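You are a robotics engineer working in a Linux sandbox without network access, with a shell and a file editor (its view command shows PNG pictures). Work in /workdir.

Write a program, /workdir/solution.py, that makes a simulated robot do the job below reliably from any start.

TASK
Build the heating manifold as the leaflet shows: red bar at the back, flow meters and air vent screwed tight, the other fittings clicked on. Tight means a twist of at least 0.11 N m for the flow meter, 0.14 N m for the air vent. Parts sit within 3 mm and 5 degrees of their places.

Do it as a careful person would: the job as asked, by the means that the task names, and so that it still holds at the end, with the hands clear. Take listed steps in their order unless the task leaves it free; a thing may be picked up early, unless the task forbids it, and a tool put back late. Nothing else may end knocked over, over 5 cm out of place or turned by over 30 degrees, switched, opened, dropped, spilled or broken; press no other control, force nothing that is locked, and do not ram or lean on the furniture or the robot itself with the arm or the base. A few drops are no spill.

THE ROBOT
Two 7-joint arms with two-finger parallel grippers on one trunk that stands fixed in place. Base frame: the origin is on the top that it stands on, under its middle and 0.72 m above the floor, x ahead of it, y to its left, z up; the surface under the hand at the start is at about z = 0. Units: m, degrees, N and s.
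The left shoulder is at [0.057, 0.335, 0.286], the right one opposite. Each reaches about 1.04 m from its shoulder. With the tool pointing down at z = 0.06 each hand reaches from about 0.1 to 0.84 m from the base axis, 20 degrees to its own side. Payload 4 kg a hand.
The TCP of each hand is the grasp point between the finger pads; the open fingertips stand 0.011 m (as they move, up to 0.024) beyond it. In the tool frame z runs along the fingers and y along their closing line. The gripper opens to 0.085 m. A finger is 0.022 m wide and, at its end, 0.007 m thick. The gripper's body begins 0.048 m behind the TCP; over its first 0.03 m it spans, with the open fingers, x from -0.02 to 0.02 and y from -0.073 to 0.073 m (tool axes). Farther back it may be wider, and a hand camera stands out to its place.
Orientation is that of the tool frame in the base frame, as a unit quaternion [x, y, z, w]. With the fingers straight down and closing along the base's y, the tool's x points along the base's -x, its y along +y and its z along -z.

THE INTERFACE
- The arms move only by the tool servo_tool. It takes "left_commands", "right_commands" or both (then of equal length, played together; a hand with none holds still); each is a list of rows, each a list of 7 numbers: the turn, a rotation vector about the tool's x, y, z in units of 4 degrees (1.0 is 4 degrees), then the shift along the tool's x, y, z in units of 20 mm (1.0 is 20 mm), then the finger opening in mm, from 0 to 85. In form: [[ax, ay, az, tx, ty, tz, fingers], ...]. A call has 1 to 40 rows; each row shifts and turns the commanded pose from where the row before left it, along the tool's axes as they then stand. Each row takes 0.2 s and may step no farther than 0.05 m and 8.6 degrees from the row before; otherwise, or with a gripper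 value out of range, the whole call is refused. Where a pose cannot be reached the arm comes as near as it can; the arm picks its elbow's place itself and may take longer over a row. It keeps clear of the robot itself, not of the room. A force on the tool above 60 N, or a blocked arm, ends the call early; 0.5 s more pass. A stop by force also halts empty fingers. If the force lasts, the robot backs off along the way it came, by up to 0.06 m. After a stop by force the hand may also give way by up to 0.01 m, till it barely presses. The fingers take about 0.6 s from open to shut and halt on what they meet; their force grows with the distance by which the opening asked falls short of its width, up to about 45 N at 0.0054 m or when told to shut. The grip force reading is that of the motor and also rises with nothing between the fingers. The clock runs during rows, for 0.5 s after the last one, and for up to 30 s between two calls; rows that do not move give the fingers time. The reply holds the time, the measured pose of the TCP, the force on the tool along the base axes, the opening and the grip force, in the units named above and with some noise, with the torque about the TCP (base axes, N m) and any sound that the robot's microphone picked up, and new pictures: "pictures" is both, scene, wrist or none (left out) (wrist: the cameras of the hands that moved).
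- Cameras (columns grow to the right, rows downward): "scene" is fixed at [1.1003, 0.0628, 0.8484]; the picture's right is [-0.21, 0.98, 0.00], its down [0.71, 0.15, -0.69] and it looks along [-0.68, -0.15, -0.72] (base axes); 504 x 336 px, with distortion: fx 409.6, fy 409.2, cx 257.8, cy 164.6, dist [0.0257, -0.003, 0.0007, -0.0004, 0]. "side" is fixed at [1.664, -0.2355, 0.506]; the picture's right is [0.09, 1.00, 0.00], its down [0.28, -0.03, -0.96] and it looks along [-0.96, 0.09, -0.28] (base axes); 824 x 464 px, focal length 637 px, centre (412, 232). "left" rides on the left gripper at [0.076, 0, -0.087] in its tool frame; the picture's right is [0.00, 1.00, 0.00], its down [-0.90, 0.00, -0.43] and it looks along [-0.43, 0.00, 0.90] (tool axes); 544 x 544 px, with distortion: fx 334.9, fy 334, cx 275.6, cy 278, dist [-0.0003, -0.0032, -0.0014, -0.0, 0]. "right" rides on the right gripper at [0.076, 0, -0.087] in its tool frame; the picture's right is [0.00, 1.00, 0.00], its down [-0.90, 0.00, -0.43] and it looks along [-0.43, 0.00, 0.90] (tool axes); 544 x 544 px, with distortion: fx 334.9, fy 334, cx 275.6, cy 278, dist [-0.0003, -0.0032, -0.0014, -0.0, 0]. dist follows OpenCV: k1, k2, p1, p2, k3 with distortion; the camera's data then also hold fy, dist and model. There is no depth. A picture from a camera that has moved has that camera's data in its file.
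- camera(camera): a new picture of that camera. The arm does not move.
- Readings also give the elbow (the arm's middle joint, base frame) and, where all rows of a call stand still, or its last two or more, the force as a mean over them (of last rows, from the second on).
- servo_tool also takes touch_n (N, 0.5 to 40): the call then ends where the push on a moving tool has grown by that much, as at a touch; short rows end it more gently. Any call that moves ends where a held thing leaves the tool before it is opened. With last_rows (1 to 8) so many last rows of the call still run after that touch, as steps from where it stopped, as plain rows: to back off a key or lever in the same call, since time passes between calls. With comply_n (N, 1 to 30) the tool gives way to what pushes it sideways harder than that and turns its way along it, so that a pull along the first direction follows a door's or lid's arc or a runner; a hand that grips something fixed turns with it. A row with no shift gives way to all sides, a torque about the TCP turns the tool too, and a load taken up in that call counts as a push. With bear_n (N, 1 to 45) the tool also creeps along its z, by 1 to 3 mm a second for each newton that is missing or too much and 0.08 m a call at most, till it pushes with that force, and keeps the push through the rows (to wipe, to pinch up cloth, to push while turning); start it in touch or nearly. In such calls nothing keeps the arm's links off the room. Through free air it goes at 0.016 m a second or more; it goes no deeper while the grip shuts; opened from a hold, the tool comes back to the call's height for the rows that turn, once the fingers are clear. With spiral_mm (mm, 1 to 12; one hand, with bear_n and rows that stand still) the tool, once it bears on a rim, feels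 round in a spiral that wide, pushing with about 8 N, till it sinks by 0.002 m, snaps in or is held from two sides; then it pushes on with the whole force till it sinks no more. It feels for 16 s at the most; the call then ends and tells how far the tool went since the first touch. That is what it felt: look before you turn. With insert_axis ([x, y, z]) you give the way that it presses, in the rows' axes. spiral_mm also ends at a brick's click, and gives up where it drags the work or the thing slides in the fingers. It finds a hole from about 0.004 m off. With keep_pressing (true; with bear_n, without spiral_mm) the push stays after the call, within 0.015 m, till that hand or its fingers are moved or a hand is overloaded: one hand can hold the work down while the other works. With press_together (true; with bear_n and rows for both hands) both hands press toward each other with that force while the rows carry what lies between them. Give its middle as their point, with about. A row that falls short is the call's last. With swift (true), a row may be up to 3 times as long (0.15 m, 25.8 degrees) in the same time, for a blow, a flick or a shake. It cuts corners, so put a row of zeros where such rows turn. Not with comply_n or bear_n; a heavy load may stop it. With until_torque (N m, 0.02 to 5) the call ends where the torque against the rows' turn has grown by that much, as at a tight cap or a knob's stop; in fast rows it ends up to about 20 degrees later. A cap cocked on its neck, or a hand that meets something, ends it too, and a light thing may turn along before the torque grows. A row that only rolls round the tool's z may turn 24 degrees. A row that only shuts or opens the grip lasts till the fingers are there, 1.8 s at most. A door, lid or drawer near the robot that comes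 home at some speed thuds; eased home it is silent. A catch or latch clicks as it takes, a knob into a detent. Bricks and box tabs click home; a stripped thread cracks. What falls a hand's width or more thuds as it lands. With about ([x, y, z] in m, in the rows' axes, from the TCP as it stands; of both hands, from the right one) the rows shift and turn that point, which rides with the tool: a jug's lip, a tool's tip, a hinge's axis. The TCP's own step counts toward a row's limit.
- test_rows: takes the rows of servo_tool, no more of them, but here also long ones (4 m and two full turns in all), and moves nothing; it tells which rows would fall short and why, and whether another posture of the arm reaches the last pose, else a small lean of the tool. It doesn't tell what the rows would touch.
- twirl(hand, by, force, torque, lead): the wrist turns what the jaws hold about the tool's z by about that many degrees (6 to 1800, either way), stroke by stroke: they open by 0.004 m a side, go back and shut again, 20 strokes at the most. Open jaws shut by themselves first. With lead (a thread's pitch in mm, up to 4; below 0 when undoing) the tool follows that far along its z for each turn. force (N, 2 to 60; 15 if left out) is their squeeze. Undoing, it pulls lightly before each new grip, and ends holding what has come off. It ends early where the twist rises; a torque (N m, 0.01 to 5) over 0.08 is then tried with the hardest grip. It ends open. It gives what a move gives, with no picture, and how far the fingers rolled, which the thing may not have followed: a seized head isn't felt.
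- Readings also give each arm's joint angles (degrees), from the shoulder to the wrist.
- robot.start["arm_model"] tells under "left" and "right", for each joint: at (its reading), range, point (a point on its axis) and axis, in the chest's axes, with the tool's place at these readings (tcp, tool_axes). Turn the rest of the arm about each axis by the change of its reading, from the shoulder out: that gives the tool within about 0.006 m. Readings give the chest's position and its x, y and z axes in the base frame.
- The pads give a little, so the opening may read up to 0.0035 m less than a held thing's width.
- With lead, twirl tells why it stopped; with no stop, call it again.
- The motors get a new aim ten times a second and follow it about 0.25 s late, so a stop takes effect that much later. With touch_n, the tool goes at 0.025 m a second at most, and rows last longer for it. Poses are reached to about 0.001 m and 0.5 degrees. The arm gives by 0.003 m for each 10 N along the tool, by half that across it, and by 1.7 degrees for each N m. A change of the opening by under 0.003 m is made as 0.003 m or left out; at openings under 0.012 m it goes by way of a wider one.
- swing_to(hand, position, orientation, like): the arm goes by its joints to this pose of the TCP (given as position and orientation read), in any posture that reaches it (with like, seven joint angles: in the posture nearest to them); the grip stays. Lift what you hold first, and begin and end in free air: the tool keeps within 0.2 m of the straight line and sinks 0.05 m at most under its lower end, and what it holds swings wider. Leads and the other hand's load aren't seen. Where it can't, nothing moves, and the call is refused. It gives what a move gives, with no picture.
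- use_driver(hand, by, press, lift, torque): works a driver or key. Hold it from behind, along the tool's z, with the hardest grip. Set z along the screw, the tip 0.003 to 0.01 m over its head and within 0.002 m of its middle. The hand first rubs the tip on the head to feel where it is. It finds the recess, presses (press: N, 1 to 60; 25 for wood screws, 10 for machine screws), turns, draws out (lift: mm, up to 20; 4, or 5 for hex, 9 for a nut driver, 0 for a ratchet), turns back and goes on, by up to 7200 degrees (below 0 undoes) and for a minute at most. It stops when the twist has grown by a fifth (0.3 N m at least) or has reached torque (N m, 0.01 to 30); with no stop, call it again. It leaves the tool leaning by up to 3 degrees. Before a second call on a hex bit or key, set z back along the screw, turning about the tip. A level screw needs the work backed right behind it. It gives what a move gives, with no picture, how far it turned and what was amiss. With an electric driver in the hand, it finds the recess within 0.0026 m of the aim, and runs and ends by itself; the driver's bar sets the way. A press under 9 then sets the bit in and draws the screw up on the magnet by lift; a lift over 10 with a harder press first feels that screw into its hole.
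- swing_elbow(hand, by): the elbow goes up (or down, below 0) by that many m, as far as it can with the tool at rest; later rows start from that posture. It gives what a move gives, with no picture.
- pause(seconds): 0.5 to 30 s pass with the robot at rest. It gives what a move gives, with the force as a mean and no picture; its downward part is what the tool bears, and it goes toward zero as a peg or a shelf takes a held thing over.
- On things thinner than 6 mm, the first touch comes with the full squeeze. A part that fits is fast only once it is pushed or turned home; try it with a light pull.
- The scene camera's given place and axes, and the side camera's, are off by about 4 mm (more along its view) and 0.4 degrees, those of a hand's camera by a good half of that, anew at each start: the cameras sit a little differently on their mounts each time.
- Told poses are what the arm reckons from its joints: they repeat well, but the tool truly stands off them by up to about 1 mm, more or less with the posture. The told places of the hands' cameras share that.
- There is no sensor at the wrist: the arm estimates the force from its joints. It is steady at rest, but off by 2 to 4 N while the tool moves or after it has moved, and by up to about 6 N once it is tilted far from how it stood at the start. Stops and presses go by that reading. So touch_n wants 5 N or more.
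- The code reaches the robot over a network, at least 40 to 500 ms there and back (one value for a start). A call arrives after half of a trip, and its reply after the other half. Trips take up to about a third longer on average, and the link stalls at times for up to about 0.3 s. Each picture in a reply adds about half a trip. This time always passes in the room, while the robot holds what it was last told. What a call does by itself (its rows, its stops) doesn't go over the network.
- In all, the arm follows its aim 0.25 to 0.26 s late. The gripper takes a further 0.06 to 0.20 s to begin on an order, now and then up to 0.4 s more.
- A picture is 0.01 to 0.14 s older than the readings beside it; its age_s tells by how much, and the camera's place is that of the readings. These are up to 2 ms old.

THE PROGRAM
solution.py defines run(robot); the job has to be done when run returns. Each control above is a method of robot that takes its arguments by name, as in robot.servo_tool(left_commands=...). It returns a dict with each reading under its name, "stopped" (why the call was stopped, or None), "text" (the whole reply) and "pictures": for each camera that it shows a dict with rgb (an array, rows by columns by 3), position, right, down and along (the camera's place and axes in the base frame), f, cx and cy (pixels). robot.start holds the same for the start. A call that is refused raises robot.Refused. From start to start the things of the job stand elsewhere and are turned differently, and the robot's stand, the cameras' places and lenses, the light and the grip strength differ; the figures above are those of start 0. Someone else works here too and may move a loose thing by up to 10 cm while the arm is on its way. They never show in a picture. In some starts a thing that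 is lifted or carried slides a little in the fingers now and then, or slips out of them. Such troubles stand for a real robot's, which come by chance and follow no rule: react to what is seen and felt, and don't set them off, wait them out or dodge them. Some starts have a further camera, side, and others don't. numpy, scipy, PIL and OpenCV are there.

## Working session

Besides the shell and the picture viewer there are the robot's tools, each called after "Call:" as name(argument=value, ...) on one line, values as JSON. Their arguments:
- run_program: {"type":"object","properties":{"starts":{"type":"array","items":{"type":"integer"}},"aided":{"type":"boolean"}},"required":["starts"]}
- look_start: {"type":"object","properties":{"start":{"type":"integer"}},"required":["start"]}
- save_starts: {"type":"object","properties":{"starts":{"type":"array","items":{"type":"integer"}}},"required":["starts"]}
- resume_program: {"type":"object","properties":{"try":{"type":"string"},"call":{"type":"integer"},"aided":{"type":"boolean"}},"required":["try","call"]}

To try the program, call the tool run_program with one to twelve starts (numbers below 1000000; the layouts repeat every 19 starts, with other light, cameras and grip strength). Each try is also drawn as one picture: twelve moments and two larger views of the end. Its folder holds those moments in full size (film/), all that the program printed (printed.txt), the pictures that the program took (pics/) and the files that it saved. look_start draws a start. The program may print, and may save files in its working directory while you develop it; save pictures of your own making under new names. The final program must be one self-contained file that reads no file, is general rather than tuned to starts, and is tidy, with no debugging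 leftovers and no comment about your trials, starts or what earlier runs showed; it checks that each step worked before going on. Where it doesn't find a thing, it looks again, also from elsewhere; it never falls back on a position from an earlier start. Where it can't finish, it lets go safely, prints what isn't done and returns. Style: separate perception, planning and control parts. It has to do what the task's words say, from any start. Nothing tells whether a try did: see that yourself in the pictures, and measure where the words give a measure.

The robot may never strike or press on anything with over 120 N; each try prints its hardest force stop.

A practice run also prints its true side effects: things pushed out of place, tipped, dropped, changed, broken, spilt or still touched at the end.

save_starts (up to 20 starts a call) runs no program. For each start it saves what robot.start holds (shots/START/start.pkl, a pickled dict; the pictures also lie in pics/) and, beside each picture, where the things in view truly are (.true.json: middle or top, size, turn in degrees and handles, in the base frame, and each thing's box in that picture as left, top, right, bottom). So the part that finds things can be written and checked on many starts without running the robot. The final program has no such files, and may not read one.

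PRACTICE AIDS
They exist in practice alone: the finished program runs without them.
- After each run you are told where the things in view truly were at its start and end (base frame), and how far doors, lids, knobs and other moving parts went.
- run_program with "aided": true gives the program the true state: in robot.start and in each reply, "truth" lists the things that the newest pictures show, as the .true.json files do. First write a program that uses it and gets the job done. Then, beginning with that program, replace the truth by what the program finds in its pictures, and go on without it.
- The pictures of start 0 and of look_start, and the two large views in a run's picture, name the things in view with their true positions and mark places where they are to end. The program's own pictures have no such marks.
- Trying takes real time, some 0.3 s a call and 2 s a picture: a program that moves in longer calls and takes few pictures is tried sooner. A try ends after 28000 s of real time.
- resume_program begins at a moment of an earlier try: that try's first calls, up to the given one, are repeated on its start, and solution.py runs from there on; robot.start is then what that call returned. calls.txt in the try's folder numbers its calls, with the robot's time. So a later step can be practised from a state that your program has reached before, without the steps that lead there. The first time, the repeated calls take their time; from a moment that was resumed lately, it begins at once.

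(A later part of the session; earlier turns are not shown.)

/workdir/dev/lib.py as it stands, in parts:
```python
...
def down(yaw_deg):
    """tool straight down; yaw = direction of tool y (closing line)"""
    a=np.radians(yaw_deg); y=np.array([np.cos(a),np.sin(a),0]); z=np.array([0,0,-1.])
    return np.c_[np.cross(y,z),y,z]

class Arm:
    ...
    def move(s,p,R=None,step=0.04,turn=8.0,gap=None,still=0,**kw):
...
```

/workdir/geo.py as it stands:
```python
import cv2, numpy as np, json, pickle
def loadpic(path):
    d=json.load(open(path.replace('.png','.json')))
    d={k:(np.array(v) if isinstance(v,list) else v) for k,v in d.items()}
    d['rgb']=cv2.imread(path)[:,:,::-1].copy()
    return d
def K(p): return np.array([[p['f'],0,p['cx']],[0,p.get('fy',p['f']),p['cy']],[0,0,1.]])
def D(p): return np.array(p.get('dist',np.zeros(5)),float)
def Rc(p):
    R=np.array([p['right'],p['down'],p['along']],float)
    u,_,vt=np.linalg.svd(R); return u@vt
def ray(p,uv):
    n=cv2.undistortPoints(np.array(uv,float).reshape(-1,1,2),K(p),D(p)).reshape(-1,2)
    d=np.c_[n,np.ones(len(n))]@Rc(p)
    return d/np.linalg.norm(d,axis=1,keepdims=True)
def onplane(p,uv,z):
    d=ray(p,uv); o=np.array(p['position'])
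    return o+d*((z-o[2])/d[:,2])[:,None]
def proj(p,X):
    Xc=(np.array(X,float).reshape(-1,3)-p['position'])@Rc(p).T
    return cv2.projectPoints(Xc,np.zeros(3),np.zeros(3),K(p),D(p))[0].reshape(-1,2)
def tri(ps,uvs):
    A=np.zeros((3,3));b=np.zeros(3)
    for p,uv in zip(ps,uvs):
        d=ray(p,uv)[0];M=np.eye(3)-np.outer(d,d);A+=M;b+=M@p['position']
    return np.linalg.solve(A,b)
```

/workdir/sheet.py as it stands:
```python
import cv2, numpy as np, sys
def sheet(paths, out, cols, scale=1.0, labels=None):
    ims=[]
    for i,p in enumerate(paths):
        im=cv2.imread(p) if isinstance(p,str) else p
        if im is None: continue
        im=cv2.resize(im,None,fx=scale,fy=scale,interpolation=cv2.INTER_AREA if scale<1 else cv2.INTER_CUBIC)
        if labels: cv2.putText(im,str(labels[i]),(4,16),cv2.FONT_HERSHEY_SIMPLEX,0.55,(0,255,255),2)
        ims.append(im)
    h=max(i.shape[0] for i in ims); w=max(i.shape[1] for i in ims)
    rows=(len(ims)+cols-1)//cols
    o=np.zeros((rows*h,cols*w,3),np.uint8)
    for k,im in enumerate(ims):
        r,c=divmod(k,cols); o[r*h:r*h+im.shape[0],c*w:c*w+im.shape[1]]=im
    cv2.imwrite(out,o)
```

View /workdir/v/b.png

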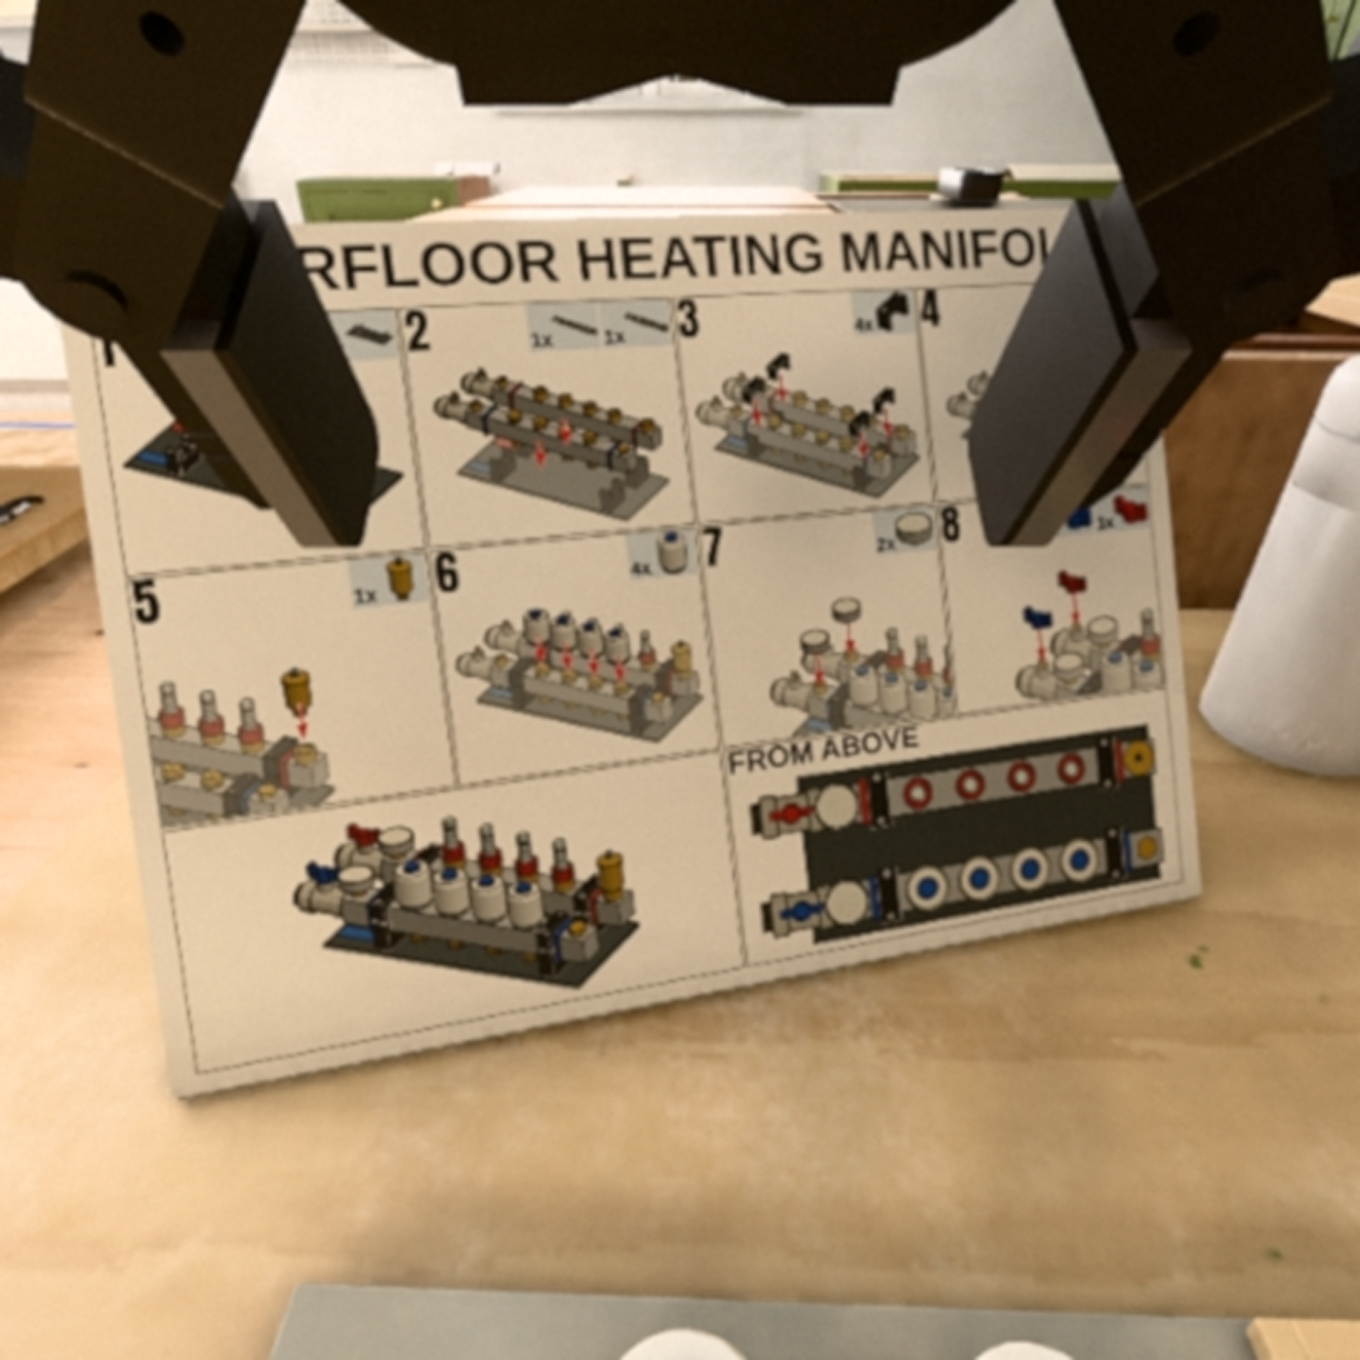

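View /workdir/v/a.png

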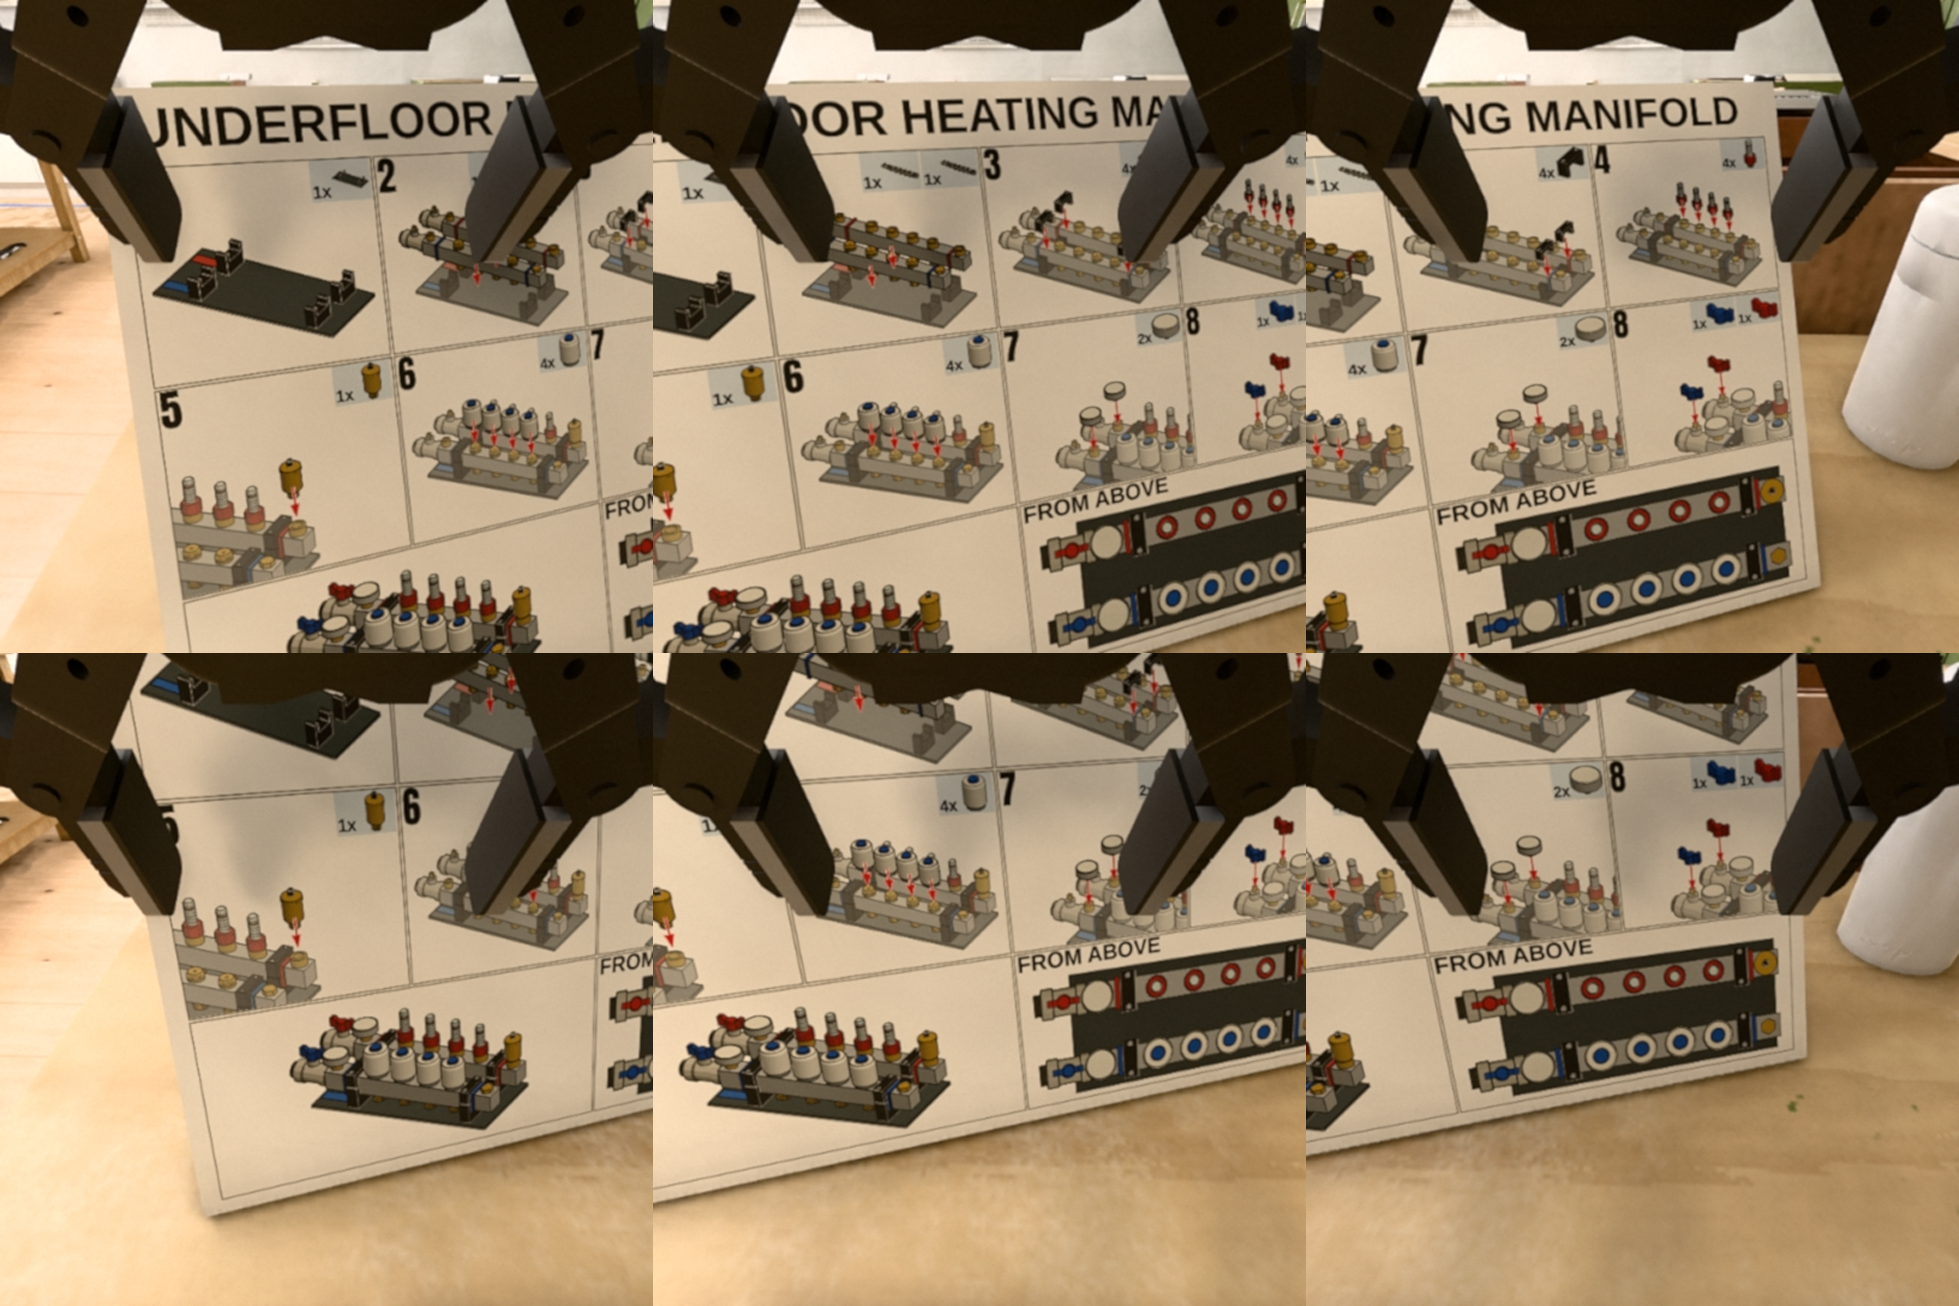

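```bash
cd /workdir; cat >> dev/lib.py <<'E'

class Board:
    def __init__(s,truth):
        fb=[t for t in truth if t['name']=='flow bar'][0]
        s.yaw=fb['yaw']; s.R=Rot.from_euler('z',s.yaw,degrees=True).as_matrix(); s.o=np.array([*fb['centre'][:2],0.])
    def w(s,x,y,z): return s.o+s.R@np.array([x,y,z])/1000
    def b(s,p): return s.R.T@(np.array(p)-s.o)*1000
def truth_of(rep):
    t=rep['truth']
    return t['things'] if isinstance(t,dict) else t
E
cat > dev/e2.py <<'E'
def run(robot):
    print(type(robot.start['truth']), str(robot.start['truth'])[:300])
    B=Board(truth_of(robot.start))
    L=Arm(robot,'left'); R=Arm(robot,'right')
    def view(a,tgt,az,el,d,row=170):
        # camera sees tgt at picture row `row`, looking along azimuth az (board frame), el degrees below the horizon
        look=B.R@np.array([np.cos(np.radians(az))*np.cos(np.radians(el)),np.sin(np.radians(az))*np.cos(np.radians(el)),-np.sin(np.radians(el))])
        right=B.R@np.array([-np.sin(np.radians(az)),np.cos(np.radians(az)),0])
        ang=np.arctan((278-row)/334)
        dn=np.cross(look,right); axis=np.cos(ang)*look+np.sin(ang)*dn
        Ct=np.array([[0,1,0],[-0.9032,0,-0.4293],[-0.4293,0,0.9032]])
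        Rm=Rot.from_matrix(np.c_[right,np.cross(axis,right),axis]@Ct).as_matrix()
        p=B.w(*tgt)-d*look-Rm@np.array([0.076,0,-0.087])
        if p[2]<0.125: print('low',p); return
        rep=a.move(p,Rm,still=2,pictures='wrist'); print(tgt,az,el,np.round(a.err[0]*1000,1),np.round(a.err[1],1),a.last[a.h+'_joint angles'],[t['name'] for t in truth_of(rep)][-3:])
    L.move(B.w(450,100,300))
    for t in [(-280,130,50),(-310,-20,40),(-130,-35,70),(-100,130,40),(0,-35,70)]:
        view(R,t,-90,90,0.17)
        view(R,t,-90,60,0.19)
    for t in [(-130,-35,70),(-280,-20,40),(-100,130,40)]:
        view(R,t,-20,45,0.22)
    R.move(B.w(-350,0,300),down(90))
    for t in [(310,130,50),(290,0,40),(140,-35,70),(130,130,40)]:
        view(L,t,-90,90,0.17)
        view(L,t,-90,60,0.19)
    for t in [(140,-35,70),(290,0,40),(130,130,40)]:
        view(L,t,-160,45,0.22)
E
cat dev/lib.py dev/e2.py > solution.py
```

```text
(no output)
```

Call:
run_program(starts=[4], aided=true)

```text
start 4: the program ran to its end; ended at 47 s after 20 calls; force stops 0; side effects: none; picture: runs/005_start4/film.png
truly, at the start (base frame, m): flow bar middle [0.573, 0.14, 0.056], turned 90.0 degrees; return bar middle [0.645, 0.14, 0.056], turned 90.0 degrees; bar clamp middle [0.56, -0.1, 0.031], turned 90.0 degrees; bar clamp middle [0.56, -0.148, 0.031], turned 90.0 degrees; bar clamp middle [0.56, -0.196, 0.031], turned 90.0 degrees; bar clamp middle [0.56, -0.244, 0.031], turned 90.0 degrees; flow meter middle [0.405, 0.39, 0.052], turned 90.0 degrees; valve actuator middle [0.403, -0.095, 0.044], turned 90.0 degrees; flow meter middle [0.405, 0.452, 0.052], turned 90.0 degrees; valve actuator middle [0.403, -0.17, 0.044], turned 90.0 degrees; flow meter middle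 [0.405, 0.514, 0.052], turned 90.0 degrees; valve actuator middle [0.478, -0.095, 0.044], turned 90.0 degrees; flow meter middle [0.473, 0.39, 0.052], turned 90.0 degrees; valve actuator middle [0.478, -0.17, 0.044], turned 90.0 degrees; dial thermometer middle [0.57, 0.395, 0.033], turned 90.0 degrees; red valve handle middle [0.64, -0.115, 0.028], turned 90.0 degrees
truly, at the end (base frame, m): flow bar middle [0.573, 0.14, 0.056], turned 90.0 degrees; return bar middle [0.645, 0.14, 0.056], turned 90.0 degrees; bar clamp middle [0.56, -0.1, 0.031], turned 90.0 degrees; bar clamp middle [0.56, -0.148, 0.031], turned 90.0 degrees; bar clamp middle [0.56, -0.196, 0.031], turned 90.0 degrees; bar clamp middle [0.56, -0.244, 0.031], turned 90.0 degrees; flow meter middle [0.405, 0.39, 0.052], turned 90.0 degrees; valve actuator middle [0.403, -0.095, 0.044], turned 90.0 degrees; flow meter middle [0.405, 0.452, 0.052], turned 90.0 degrees; valve actuator middle [0.403, -0.17, 0.044], turned 90.0 degrees; flow meter middle [0.405, 0.514, 0.052], turned 90.0 degrees; valve actuator middle [0.478, -0.095, 0.044], turned 90.0 degrees; flow meter middle [0.473, 0.39, 0.052], turned 90.0 degrees; valve actuator middle [0.478, -0.17, 0.044], turned 90.0 degrees; dial thermometer middle [0.57, 0.395, 0.033], turned 90.0 degrees; red valve handle middle [0.64, -0.115, 0.028], turned 90.0 degrees
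0 [ 0.1 -0.6 -0.1] [-0.   0.1  0. ] [44.1, 40.3, 11.9, 76.0, 7.4, 46.2, 139.5] ['valve actuator', 'dial thermometer', 'red valve handle']
low [0.507  0.04   0.1138]
(-100, 130, 40) -90 60 [-0.1 -0.4 -0.2] [-0.  -0.1  0. ] [65.5, 32.2, 17.9, 99.5, 13.8, 36.0, 118.4] ['valve actuator', 'dial thermometer', 'red valve handle']
(0, -35, 70) -90 90 [-52.8 -24.1   2. ] [ 0.  -7.5  0.2] [38.5, 75.6, 5.1, 2.2, -5.1, 102.2, 141.9] ['valve actuator', 'dial thermometer', 'red valve handle']
(0, -35, 70) -90 60 [-0.3 -0.5  0.7] [ 0.1  0.2 -0.1] [51.8, 53.0, 13.3, 50.1, 5.6, 61.7, 132.8] ['valve actuator', 'dial thermometer', 'red valve handle']
(-130, -35, 70) -20 45 [ 0.1  1.7 -0.8] [-0.1 -0.1 -1. ] [-21.2, 81.2, -106.3, 92.1, 83.3, 68.4, 175.5] ['valve actuator', 'dial thermometer', 'red valve handle']
(-280, -20, 40) -20 45 [ 12.5 129.8  24.6] [-0.  -0.2 -1. ] [-19.9, 90.9, -119.0, 94.2, 92.0, 81.7, 175.4] ['valve actuator', 'dial thermometer', 'red valve handle']
(-100, 130, 40) -20 45 [0.2 0.1 0.7] [-0.2  0.1 -0.2] [-14.5, 88.7, -115.8, 121.0, 98.0, 81.5, 142.9] ['valve actuator', 'dial thermometer', 'red valve handle']
low [0.507  0.45   0.1238]
(310, 130, 50) -90 60 [ 0.5 -0.3  0.4] [ 0.4 -0.2 -0.2] [9.5, 15.8, 40.5, 128.5, -50.0, 27.1, -108.8] ['valve actuator', 'dial thermometer', 'red valve handle']
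low [0.637  0.43   0.1138]
(290, 0, 40) -90 60 [ 0.5  0.  -0.8] [ 0.  -0.2  0.4] [13.6, 30.8, 39.5, 108.9, -51.1, 33.8, -121.9] ['valve actuator', 'dial thermometer', 'red valve handle']
(140, -35, 70) -90 90 [-0.9 -0.2  0.2] [-0.2  0.2 -0.2] [19.8, 60.2, 46.7, 48.5, -37.8, 90.8, -166.3] ['valve actuator', 'dial thermometer', 'red valve handle']
(140, -35, 70) -90 60 [ 0.3 -0.1  0.3] [-0.   0.3  0.2] [46.1, 39.1, 63.6, 101.4, -53.9, 46.2, -141.2] ['valve actuator', 'dial thermometer', 'red valve handle']
low [0.507  0.27   0.1138]
(130, 130, 40) -90 60 [ 0.1  0.8 -0.3] [ 0.1 -0.2  0. ] [64.3, 22.5, 67.5, 132.9, -56.0, 23.9, -133.3] ['valve actuator', 'dial thermometer', 'red valve handle']
(140, -35, 70) -160 45 [-0.  -0.3 -0.5] [ 0.2 -0.  -0.2] [-1.7, 36.9, 28.9, 91.1, -57.4, 73.6, -56.9] ['valve actuator', 'dial thermometer', 'red valve handle']
(290, 0, 40) -160 45 [ 0.1 -0.1 -0.8] [-0.5  0.2 -0.2] [-19.0, 44.6, 30.7, 83.9, -54.8, 83.9, -44.3] ['valve actuator', 'dial thermometer', 'red valve handle']
(130, 130, 40) -160 45 [ 0.1 -0.8 -0.7] [ 0.1 -0.1  0.4] [-4.9, 23.7, 29.3, 123.5, -56.8, 62.1, -37.3] ['valve actuator', 'dial thermometer', 'red valve handle']
```

```bash
cd /workdir; head -c 1500 runs/005_start4/printed.txt; python3 -c "
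from sheet import *
import glob
f=sorted(glob.glob('runs/005_start4/pics/*right.png'))[1:]
print(f)
sheet([cv2.imread(x)[:400] for x in f],'v/a.png',4,0.9,[x[-13:-10] for x in f])
f=sorted(glob.glob('runs/005_start4/pics/*left.png'))[1:]
print(f)
sheet([cv2.imread(x)[:400] for x in f],'v/b.png',4,0.9,[x[-12:-9] for x in f])
"
```

```text
<class 'list'> [{'name': 'flow bar', 'centre': [0.573, 0.14, 0.056], 'size': [0.389, 0.038, 0.068], 'yaw': 90.0, 'tilt': 0, 'foot_top_z': [0.022, 0.09]}, {'name': 'return bar', 'centre': [0.645, 0.14, 0.056], 'size': [0.389, 0.038, 0.068], 'yaw': 90.0, 'tilt': 0, 'foot_top_z': [0.022, 0.09]}, {'name': 'bar clamp',
low [ 0.507  -0.14    0.1238]
(-280, 130, 50) -90 60 [-0.2  0.1  0.4] [0.3 0.1 0.1] [42.3, 17.3, 9.8, 121.9, 22.8, 23.6, 127.1] ['valve actuator', 'dial thermometer', 'red valve handle']
low [ 0.657  -0.17    0.1138]
(-310, -20, 40) -90 60 [ 0.3 -0.4 -0.8] [-0.4  0.   0. ] [22.7, 31.0, 2.8, 100.4, 13.9, 28.2, 148.6] ['valve actuator', 'dial thermometer', 'red valve handle']
(-130, -35, 70) -90 90 [ -5.2 -10.8   1.4] [ 0.2 -2.1 -0.1] [27.1, 75.8, -4.2, 2.6, 1.4, 106.3, 151.9] ['valve actuator', 'dial thermometer', 'red valve handle']
(-130, -35, 70) -90 60 [ 0.1 -0.6 -0.1] [-0.   0.1  0. ] [44.1, 40.3, 11.9, 76.0, 7.4, 46.2, 139.5] ['valve actuator', 'dial thermometer', 'red valve handle']
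low [0.507  0.04   0.1138]
(-100, 130, 40) -90 60 [-0.1 -0.4 -0.2] [-0.  -0.1  0. ] [65.5, 32.2, 17.9, 99.5, 13.8, 36.0, 118.4] ['valve actuator', 'dial thermometer', 'red valve handle']
(0, -35, 70) -90 90 [-52.8 -24.1   2. ] [ 0.  -7.5  0.2] [38.5, 75.6, 5.1, 2.2, -5.1, 102.2, 141.9] ['valve actuator', 'dial thermometer', 'red valve handle']
(0, -35, 70) -90 60 [-0.3 -0.5  0.7] [ 0.1  0.2 -0.1] [51.8, 53.0, 13.3, 50.1, 5.6, 61.7, 132.8] ['valve actuator', 'dial thermometer', 'red['runs/005_start4/pics/002_right.png', 'runs/005_start4/pics/003_right.png', 'runs/005_start4/pics/005_right.png', 'runs/005_start4/pics/006_right.png', 'runs/005_start4/pics/008_right.png', 'runs/005_start4/pics/009_right.png', 'runs/005_start4/pics/011_right.png', 'runs/005_start4/pics/012_right.png', 'runs/005_start4/pics/014_right.png', 'runs/005_start4/pics/015_right.png']
['runs/005_start4/pics/018_left.png', 'runs/005_start4/pics/019_left.png', 'runs/005_start4/pics/020_left.png', 'runs/005_start4/pics/022_left.png', 'runs/005_start4/pics/023_left.png', 'runs/005_start4/pics/024_left.png', 'runs/005_start4/pics/026_left.png', 'runs/005_start4/pics/027_left.png']
```

View /workdir/v/a.png

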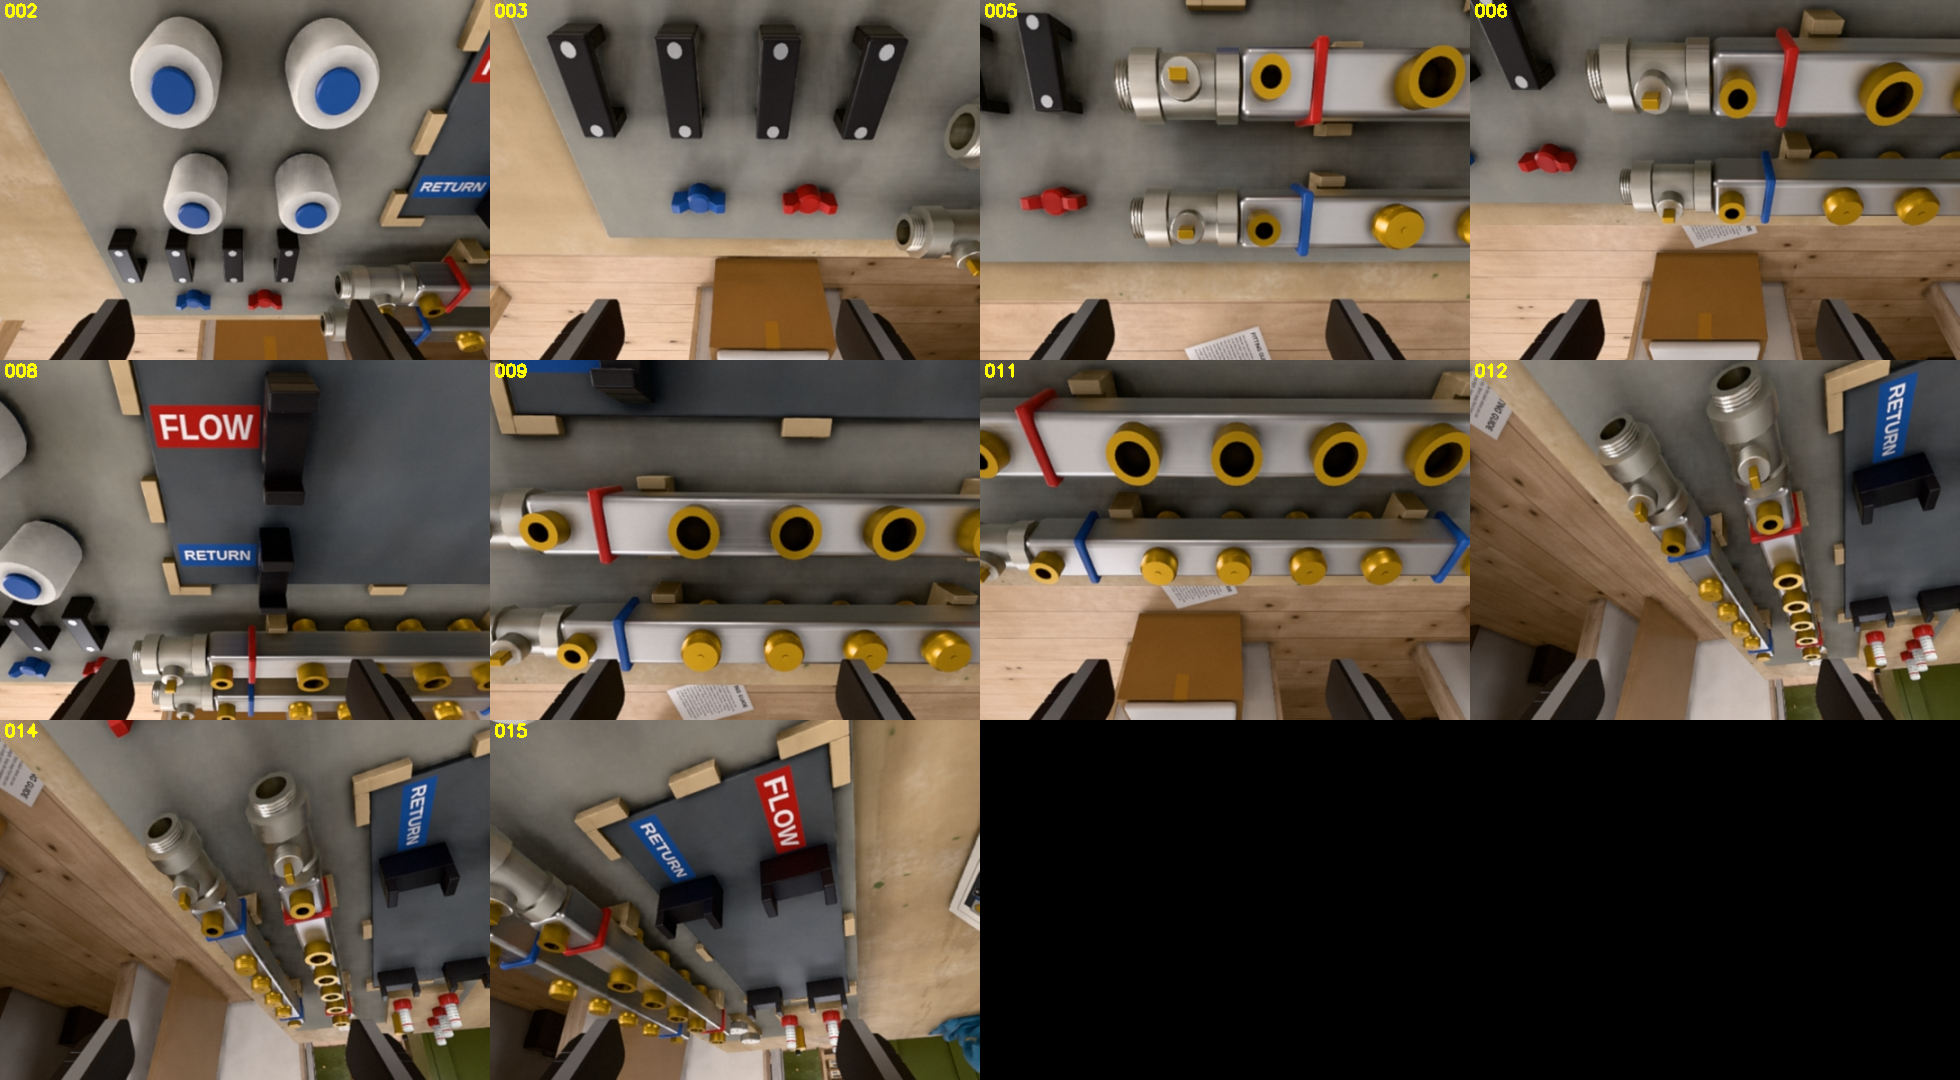

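View /workdir/v/b.png

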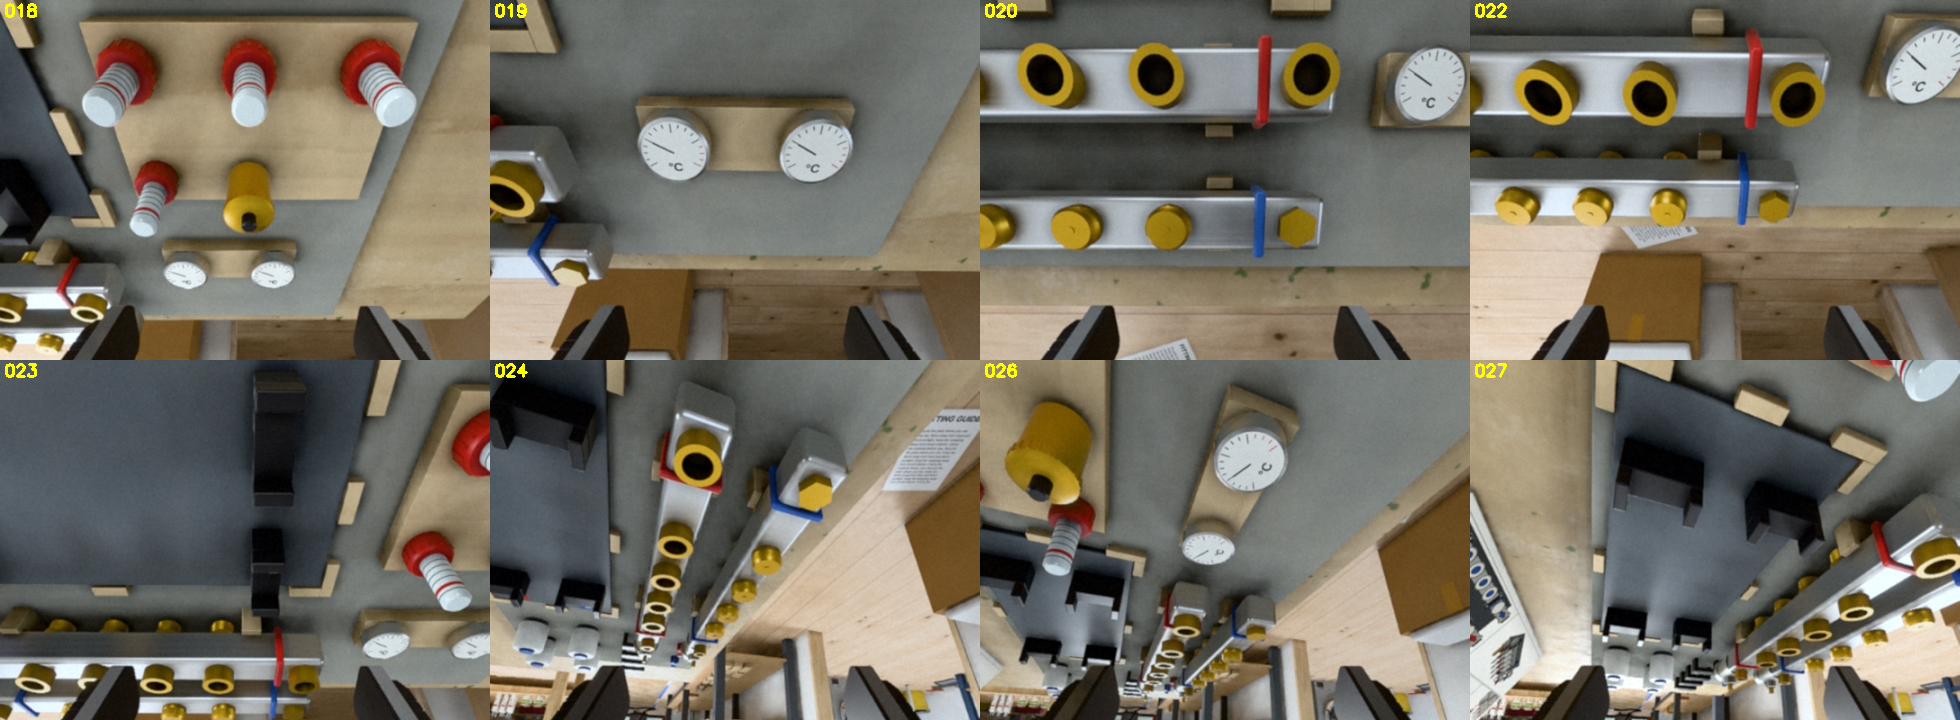

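```bash
cd /workdir; cat >> geo.py <<'E'
from scipy.spatial.transform import Rotation as Rot
def toboard(p,o,yaw):
    """camera expressed in board frame, mm"""
    R=Rot.from_euler('z',yaw,degrees=True).as_matrix(); q=dict(p)
    q['position']=R.T@(np.array(p['position'])-np.array([o[0],o[1],0]))*1000
    for k in ('right','down','along'): q[k]=R.T@p[k]
    return q
def ortho(p,x0,x1,y0,y1,z,s=4,grid=10,gamma=1.0,plane='xy'):
    xs=np.arange(x0,x1,1/s)+.5/s; ys=np.arange(y1,y0,-1/s)-.5/s
    X,Y=np.meshgrid(xs,ys); Z=np.full(X.size,z)
    P={'xy':np.c_[X.ravel(),Y.ravel(),Z],'xz':np.c_[X.ravel(),Z,Y.ravel()],'yz':np.c_[Z,X.ravel(),Y.ravel()]}[plane]
    uv=proj(p,P).reshape(*X.shape,2).astype(np.float32)
    im=cv2.remap(p['rgb'][:,:,::-1].copy(),uv[...,0],uv[...,1],cv2.INTER_CUBIC)
    if gamma!=1: im=(255*(im/255.)**gamma).astype(np.uint8)
    if grid:
        for x in range(int(np.ceil(x0/grid))*grid,int(x1)+1,grid):
            for y in range(int(np.ceil(y0/grid))*grid,int(y1)+1,grid):
                cv2.circle(im,(int((x-x0)*s),int((y1-y)*s)),1,(0,255,0),-1)
            if x%(2*grid)==0: cv2.putText(im,str(x),(int((x-x0)*s)-12,10),0,0.38,(0,255,255),1)
        for y in range(int(np.ceil(y0/grid))*grid,int(y1)+1,grid):
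            if y%(2*grid)==0: cv2.putText(im,str(y),(0,int((y1-y)*s)+4),0,0.38,(0,255,255),1)
    return im
E
cat > t2.py <<'E'
from geo import *
from sheet import sheet
import glob
P={int(f.split('/')[-1][:3]):toboard(loadpic(f),(0.573,0.14),90) for f in glob.glob('runs/005_start4/pics/0*[tf]t.png') if '000' not in f}
for n in sorted(P): print(n,P[n]['position'].round(0))
# triangulate a few hand-picked points (sheet coords/0.9)
def pt(n,u,v,c,r): return P[n],((u-490*c)/0.9,(v-360*r)/0.9)
def T(name,*a): print(name,tri([x[0] for x in a],[x[1] for x in a]).round(1))
T('therm socket flow',pt(5,1271,76,2,0),pt(6,1738,99,3,0),pt(9,537,532,1,1),pt(12,1769,524,3,1))
T('spindle',pt(5,1178,75,2,0),pt(6,1650,102,3,0))
T('sock1',pt(5,1437,76,2,0),pt(6,1894,95,3,0),pt(9,693,532,1,1),pt(11,1134,455,2,1))
T('sock2',pt(9,796,533,1,1),pt(11,1236,456,2,1),pt(12,1797,608,3,1))
T('sock3',pt(9,899,533,1,1),pt(11,1338,457,2,1))
T('sock3',pt(20,1044,74,2,0),pt(22,1543,94,3,0),pt(24,665,583,1,1))
T('sock4',pt(20,1156,75,2,0),pt(22,1649,95,3,0),pt(24,675,546,1,1))
T('vent sock',pt(20,1312,74,2,0),pt(22,1797,96,3,0),pt(24,698,466,1,1))
T('post4',pt(20,1167,229,2,0),pt(22,1667,209,3,0),pt(24,766,562,1,1))
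T('therm2',pt(19,816,150,1,0),pt(18,272,274,0,0),pt(26,1250,461,2,1))
T('therm1',pt(19,673,150,1,0),pt(18,185,274,0,0),pt(26,1208,549,2,1))
T('vent',pt(18,249,225,0,0),pt(26,1038,490,2,1))
T('blue',pt(2,194,301,0,0),pt(3,698,198,1,0))
T('red',pt(2,265,301,0,0),pt(3,809,198,1,0))
ims=[ortho(P[8],-200,-60,30,220,22,4,gamma=0.5),ortho(P[8],-200,-60,30,220,60,4,gamma=0.5),ortho(P[23],80,220,30,220,22,4,gamma=0.5),ortho(P[23],80,220,30,220,60,4,gamma=0.5)]
sheet(ims,'v/a.png',4,0.85)
E
python3 t2.py
```

```text
18 [310. 224. 213.]
19 [289.  95. 203.]
20 [140. -35. 239.]
22 [140.  59. 235.]
23 [131. 225. 203.]
24 [286.  18. 225.]
26 [436.  53. 193.]
27 [275. 184. 194.]Traceback (most recent call last):
  File "/workdir/t2.py", line 9, in <module>
    T('therm socket flow',pt(5,1271,76,2,0),pt(6,1738,99,3,0),pt(9,537,532,1,1),pt(12,1769,524,3,1))
                          ~~^^^^^^^^^^^^^^^
  File "/workdir/t2.py", line 7, in pt
    def pt(n,u,v,c,r): return P[n],((u-490*c)/0.9,(v-360*r)/0.9)
                              ~^^^
KeyError: 5
```

View /workdir/v/a.png

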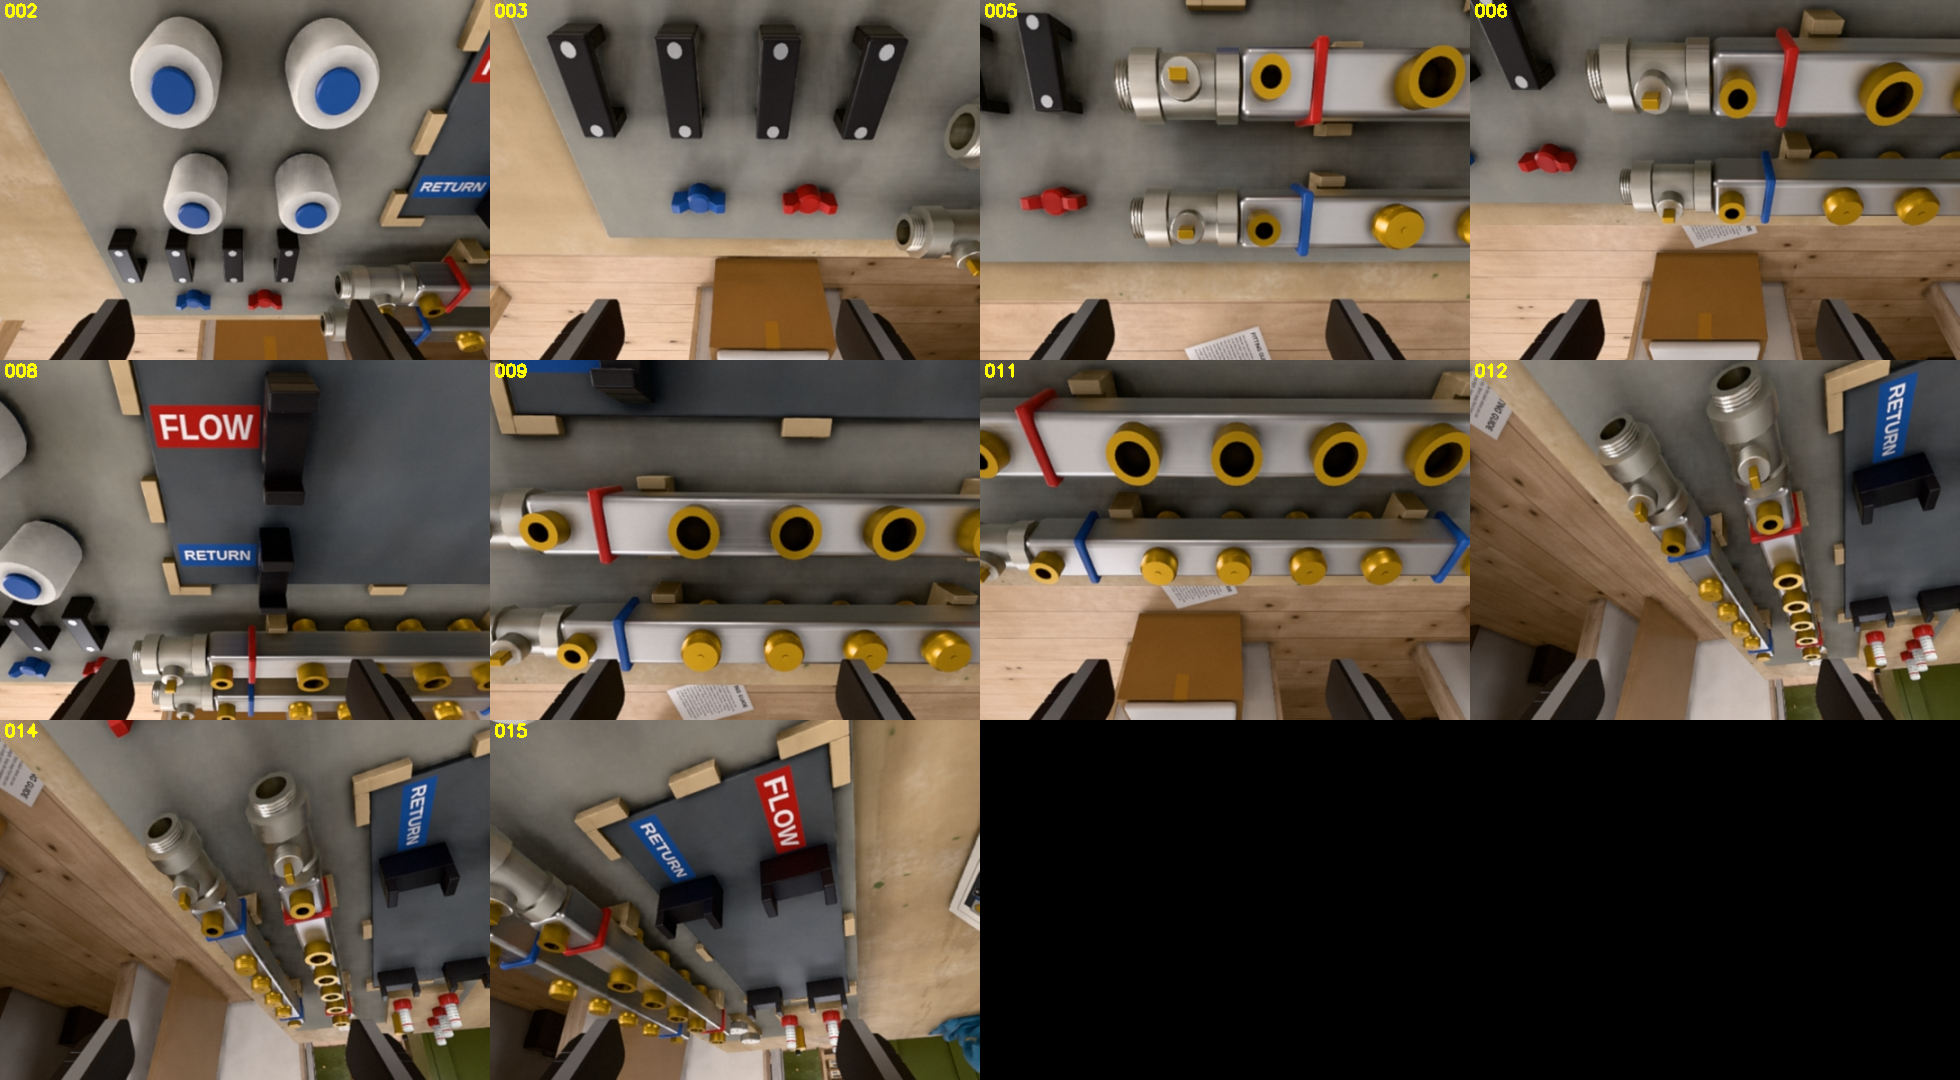

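```bash
cd /workdir; sed -i "s/0\*\[tf\]t.png/0*[hf]t.png/" t2.py; rm v/a.png; python3 t2.py
```

```text
2 [-281.  225.  215.]
3 [-311.   75.  204.]
5 [-142.  -27.  239.]
6 [-132.   60.  235.]
8 [-101.  225.  204.]
9 [-25.  29. 233.]
11 [ -2.  60. 236.]
12 [-274.   19.  225.]
14 [-297.   22.  220.]
15 [-247.  183.  197.]
18 [310. 224. 213.]
19 [289.  95. 203.]
20 [140. -35. 239.]
22 [140.  59. 235.]
23 [131. 225. 203.]
24 [286.  18. 225.]
26 [436.  53. 193.]
27 [275. 184. 194.]
therm socket flow [-122.2   -0.4   84.7]
spindle [-163.6    0.6   86.4]
sock1 [-46.7   1.3  82.4]
sock2 [ 2.8  0.2 85.3]
sock3 [51.9  1.3 85. ]
sock3 [55.6  1.7 82.6]
sock4 [106.5   1.4  81.3]
vent sock [178.2   1.2  82.3]
post4 [105.9 -72.8  77.4]
therm2 [334.3   4.1  44.9]
therm1 [253.2   4.1  45. ]
vent [312.3 101.5  82.3]
blue [-339.5  -59.3   34. ]
red [-261.3  -58.4   34.6]
```

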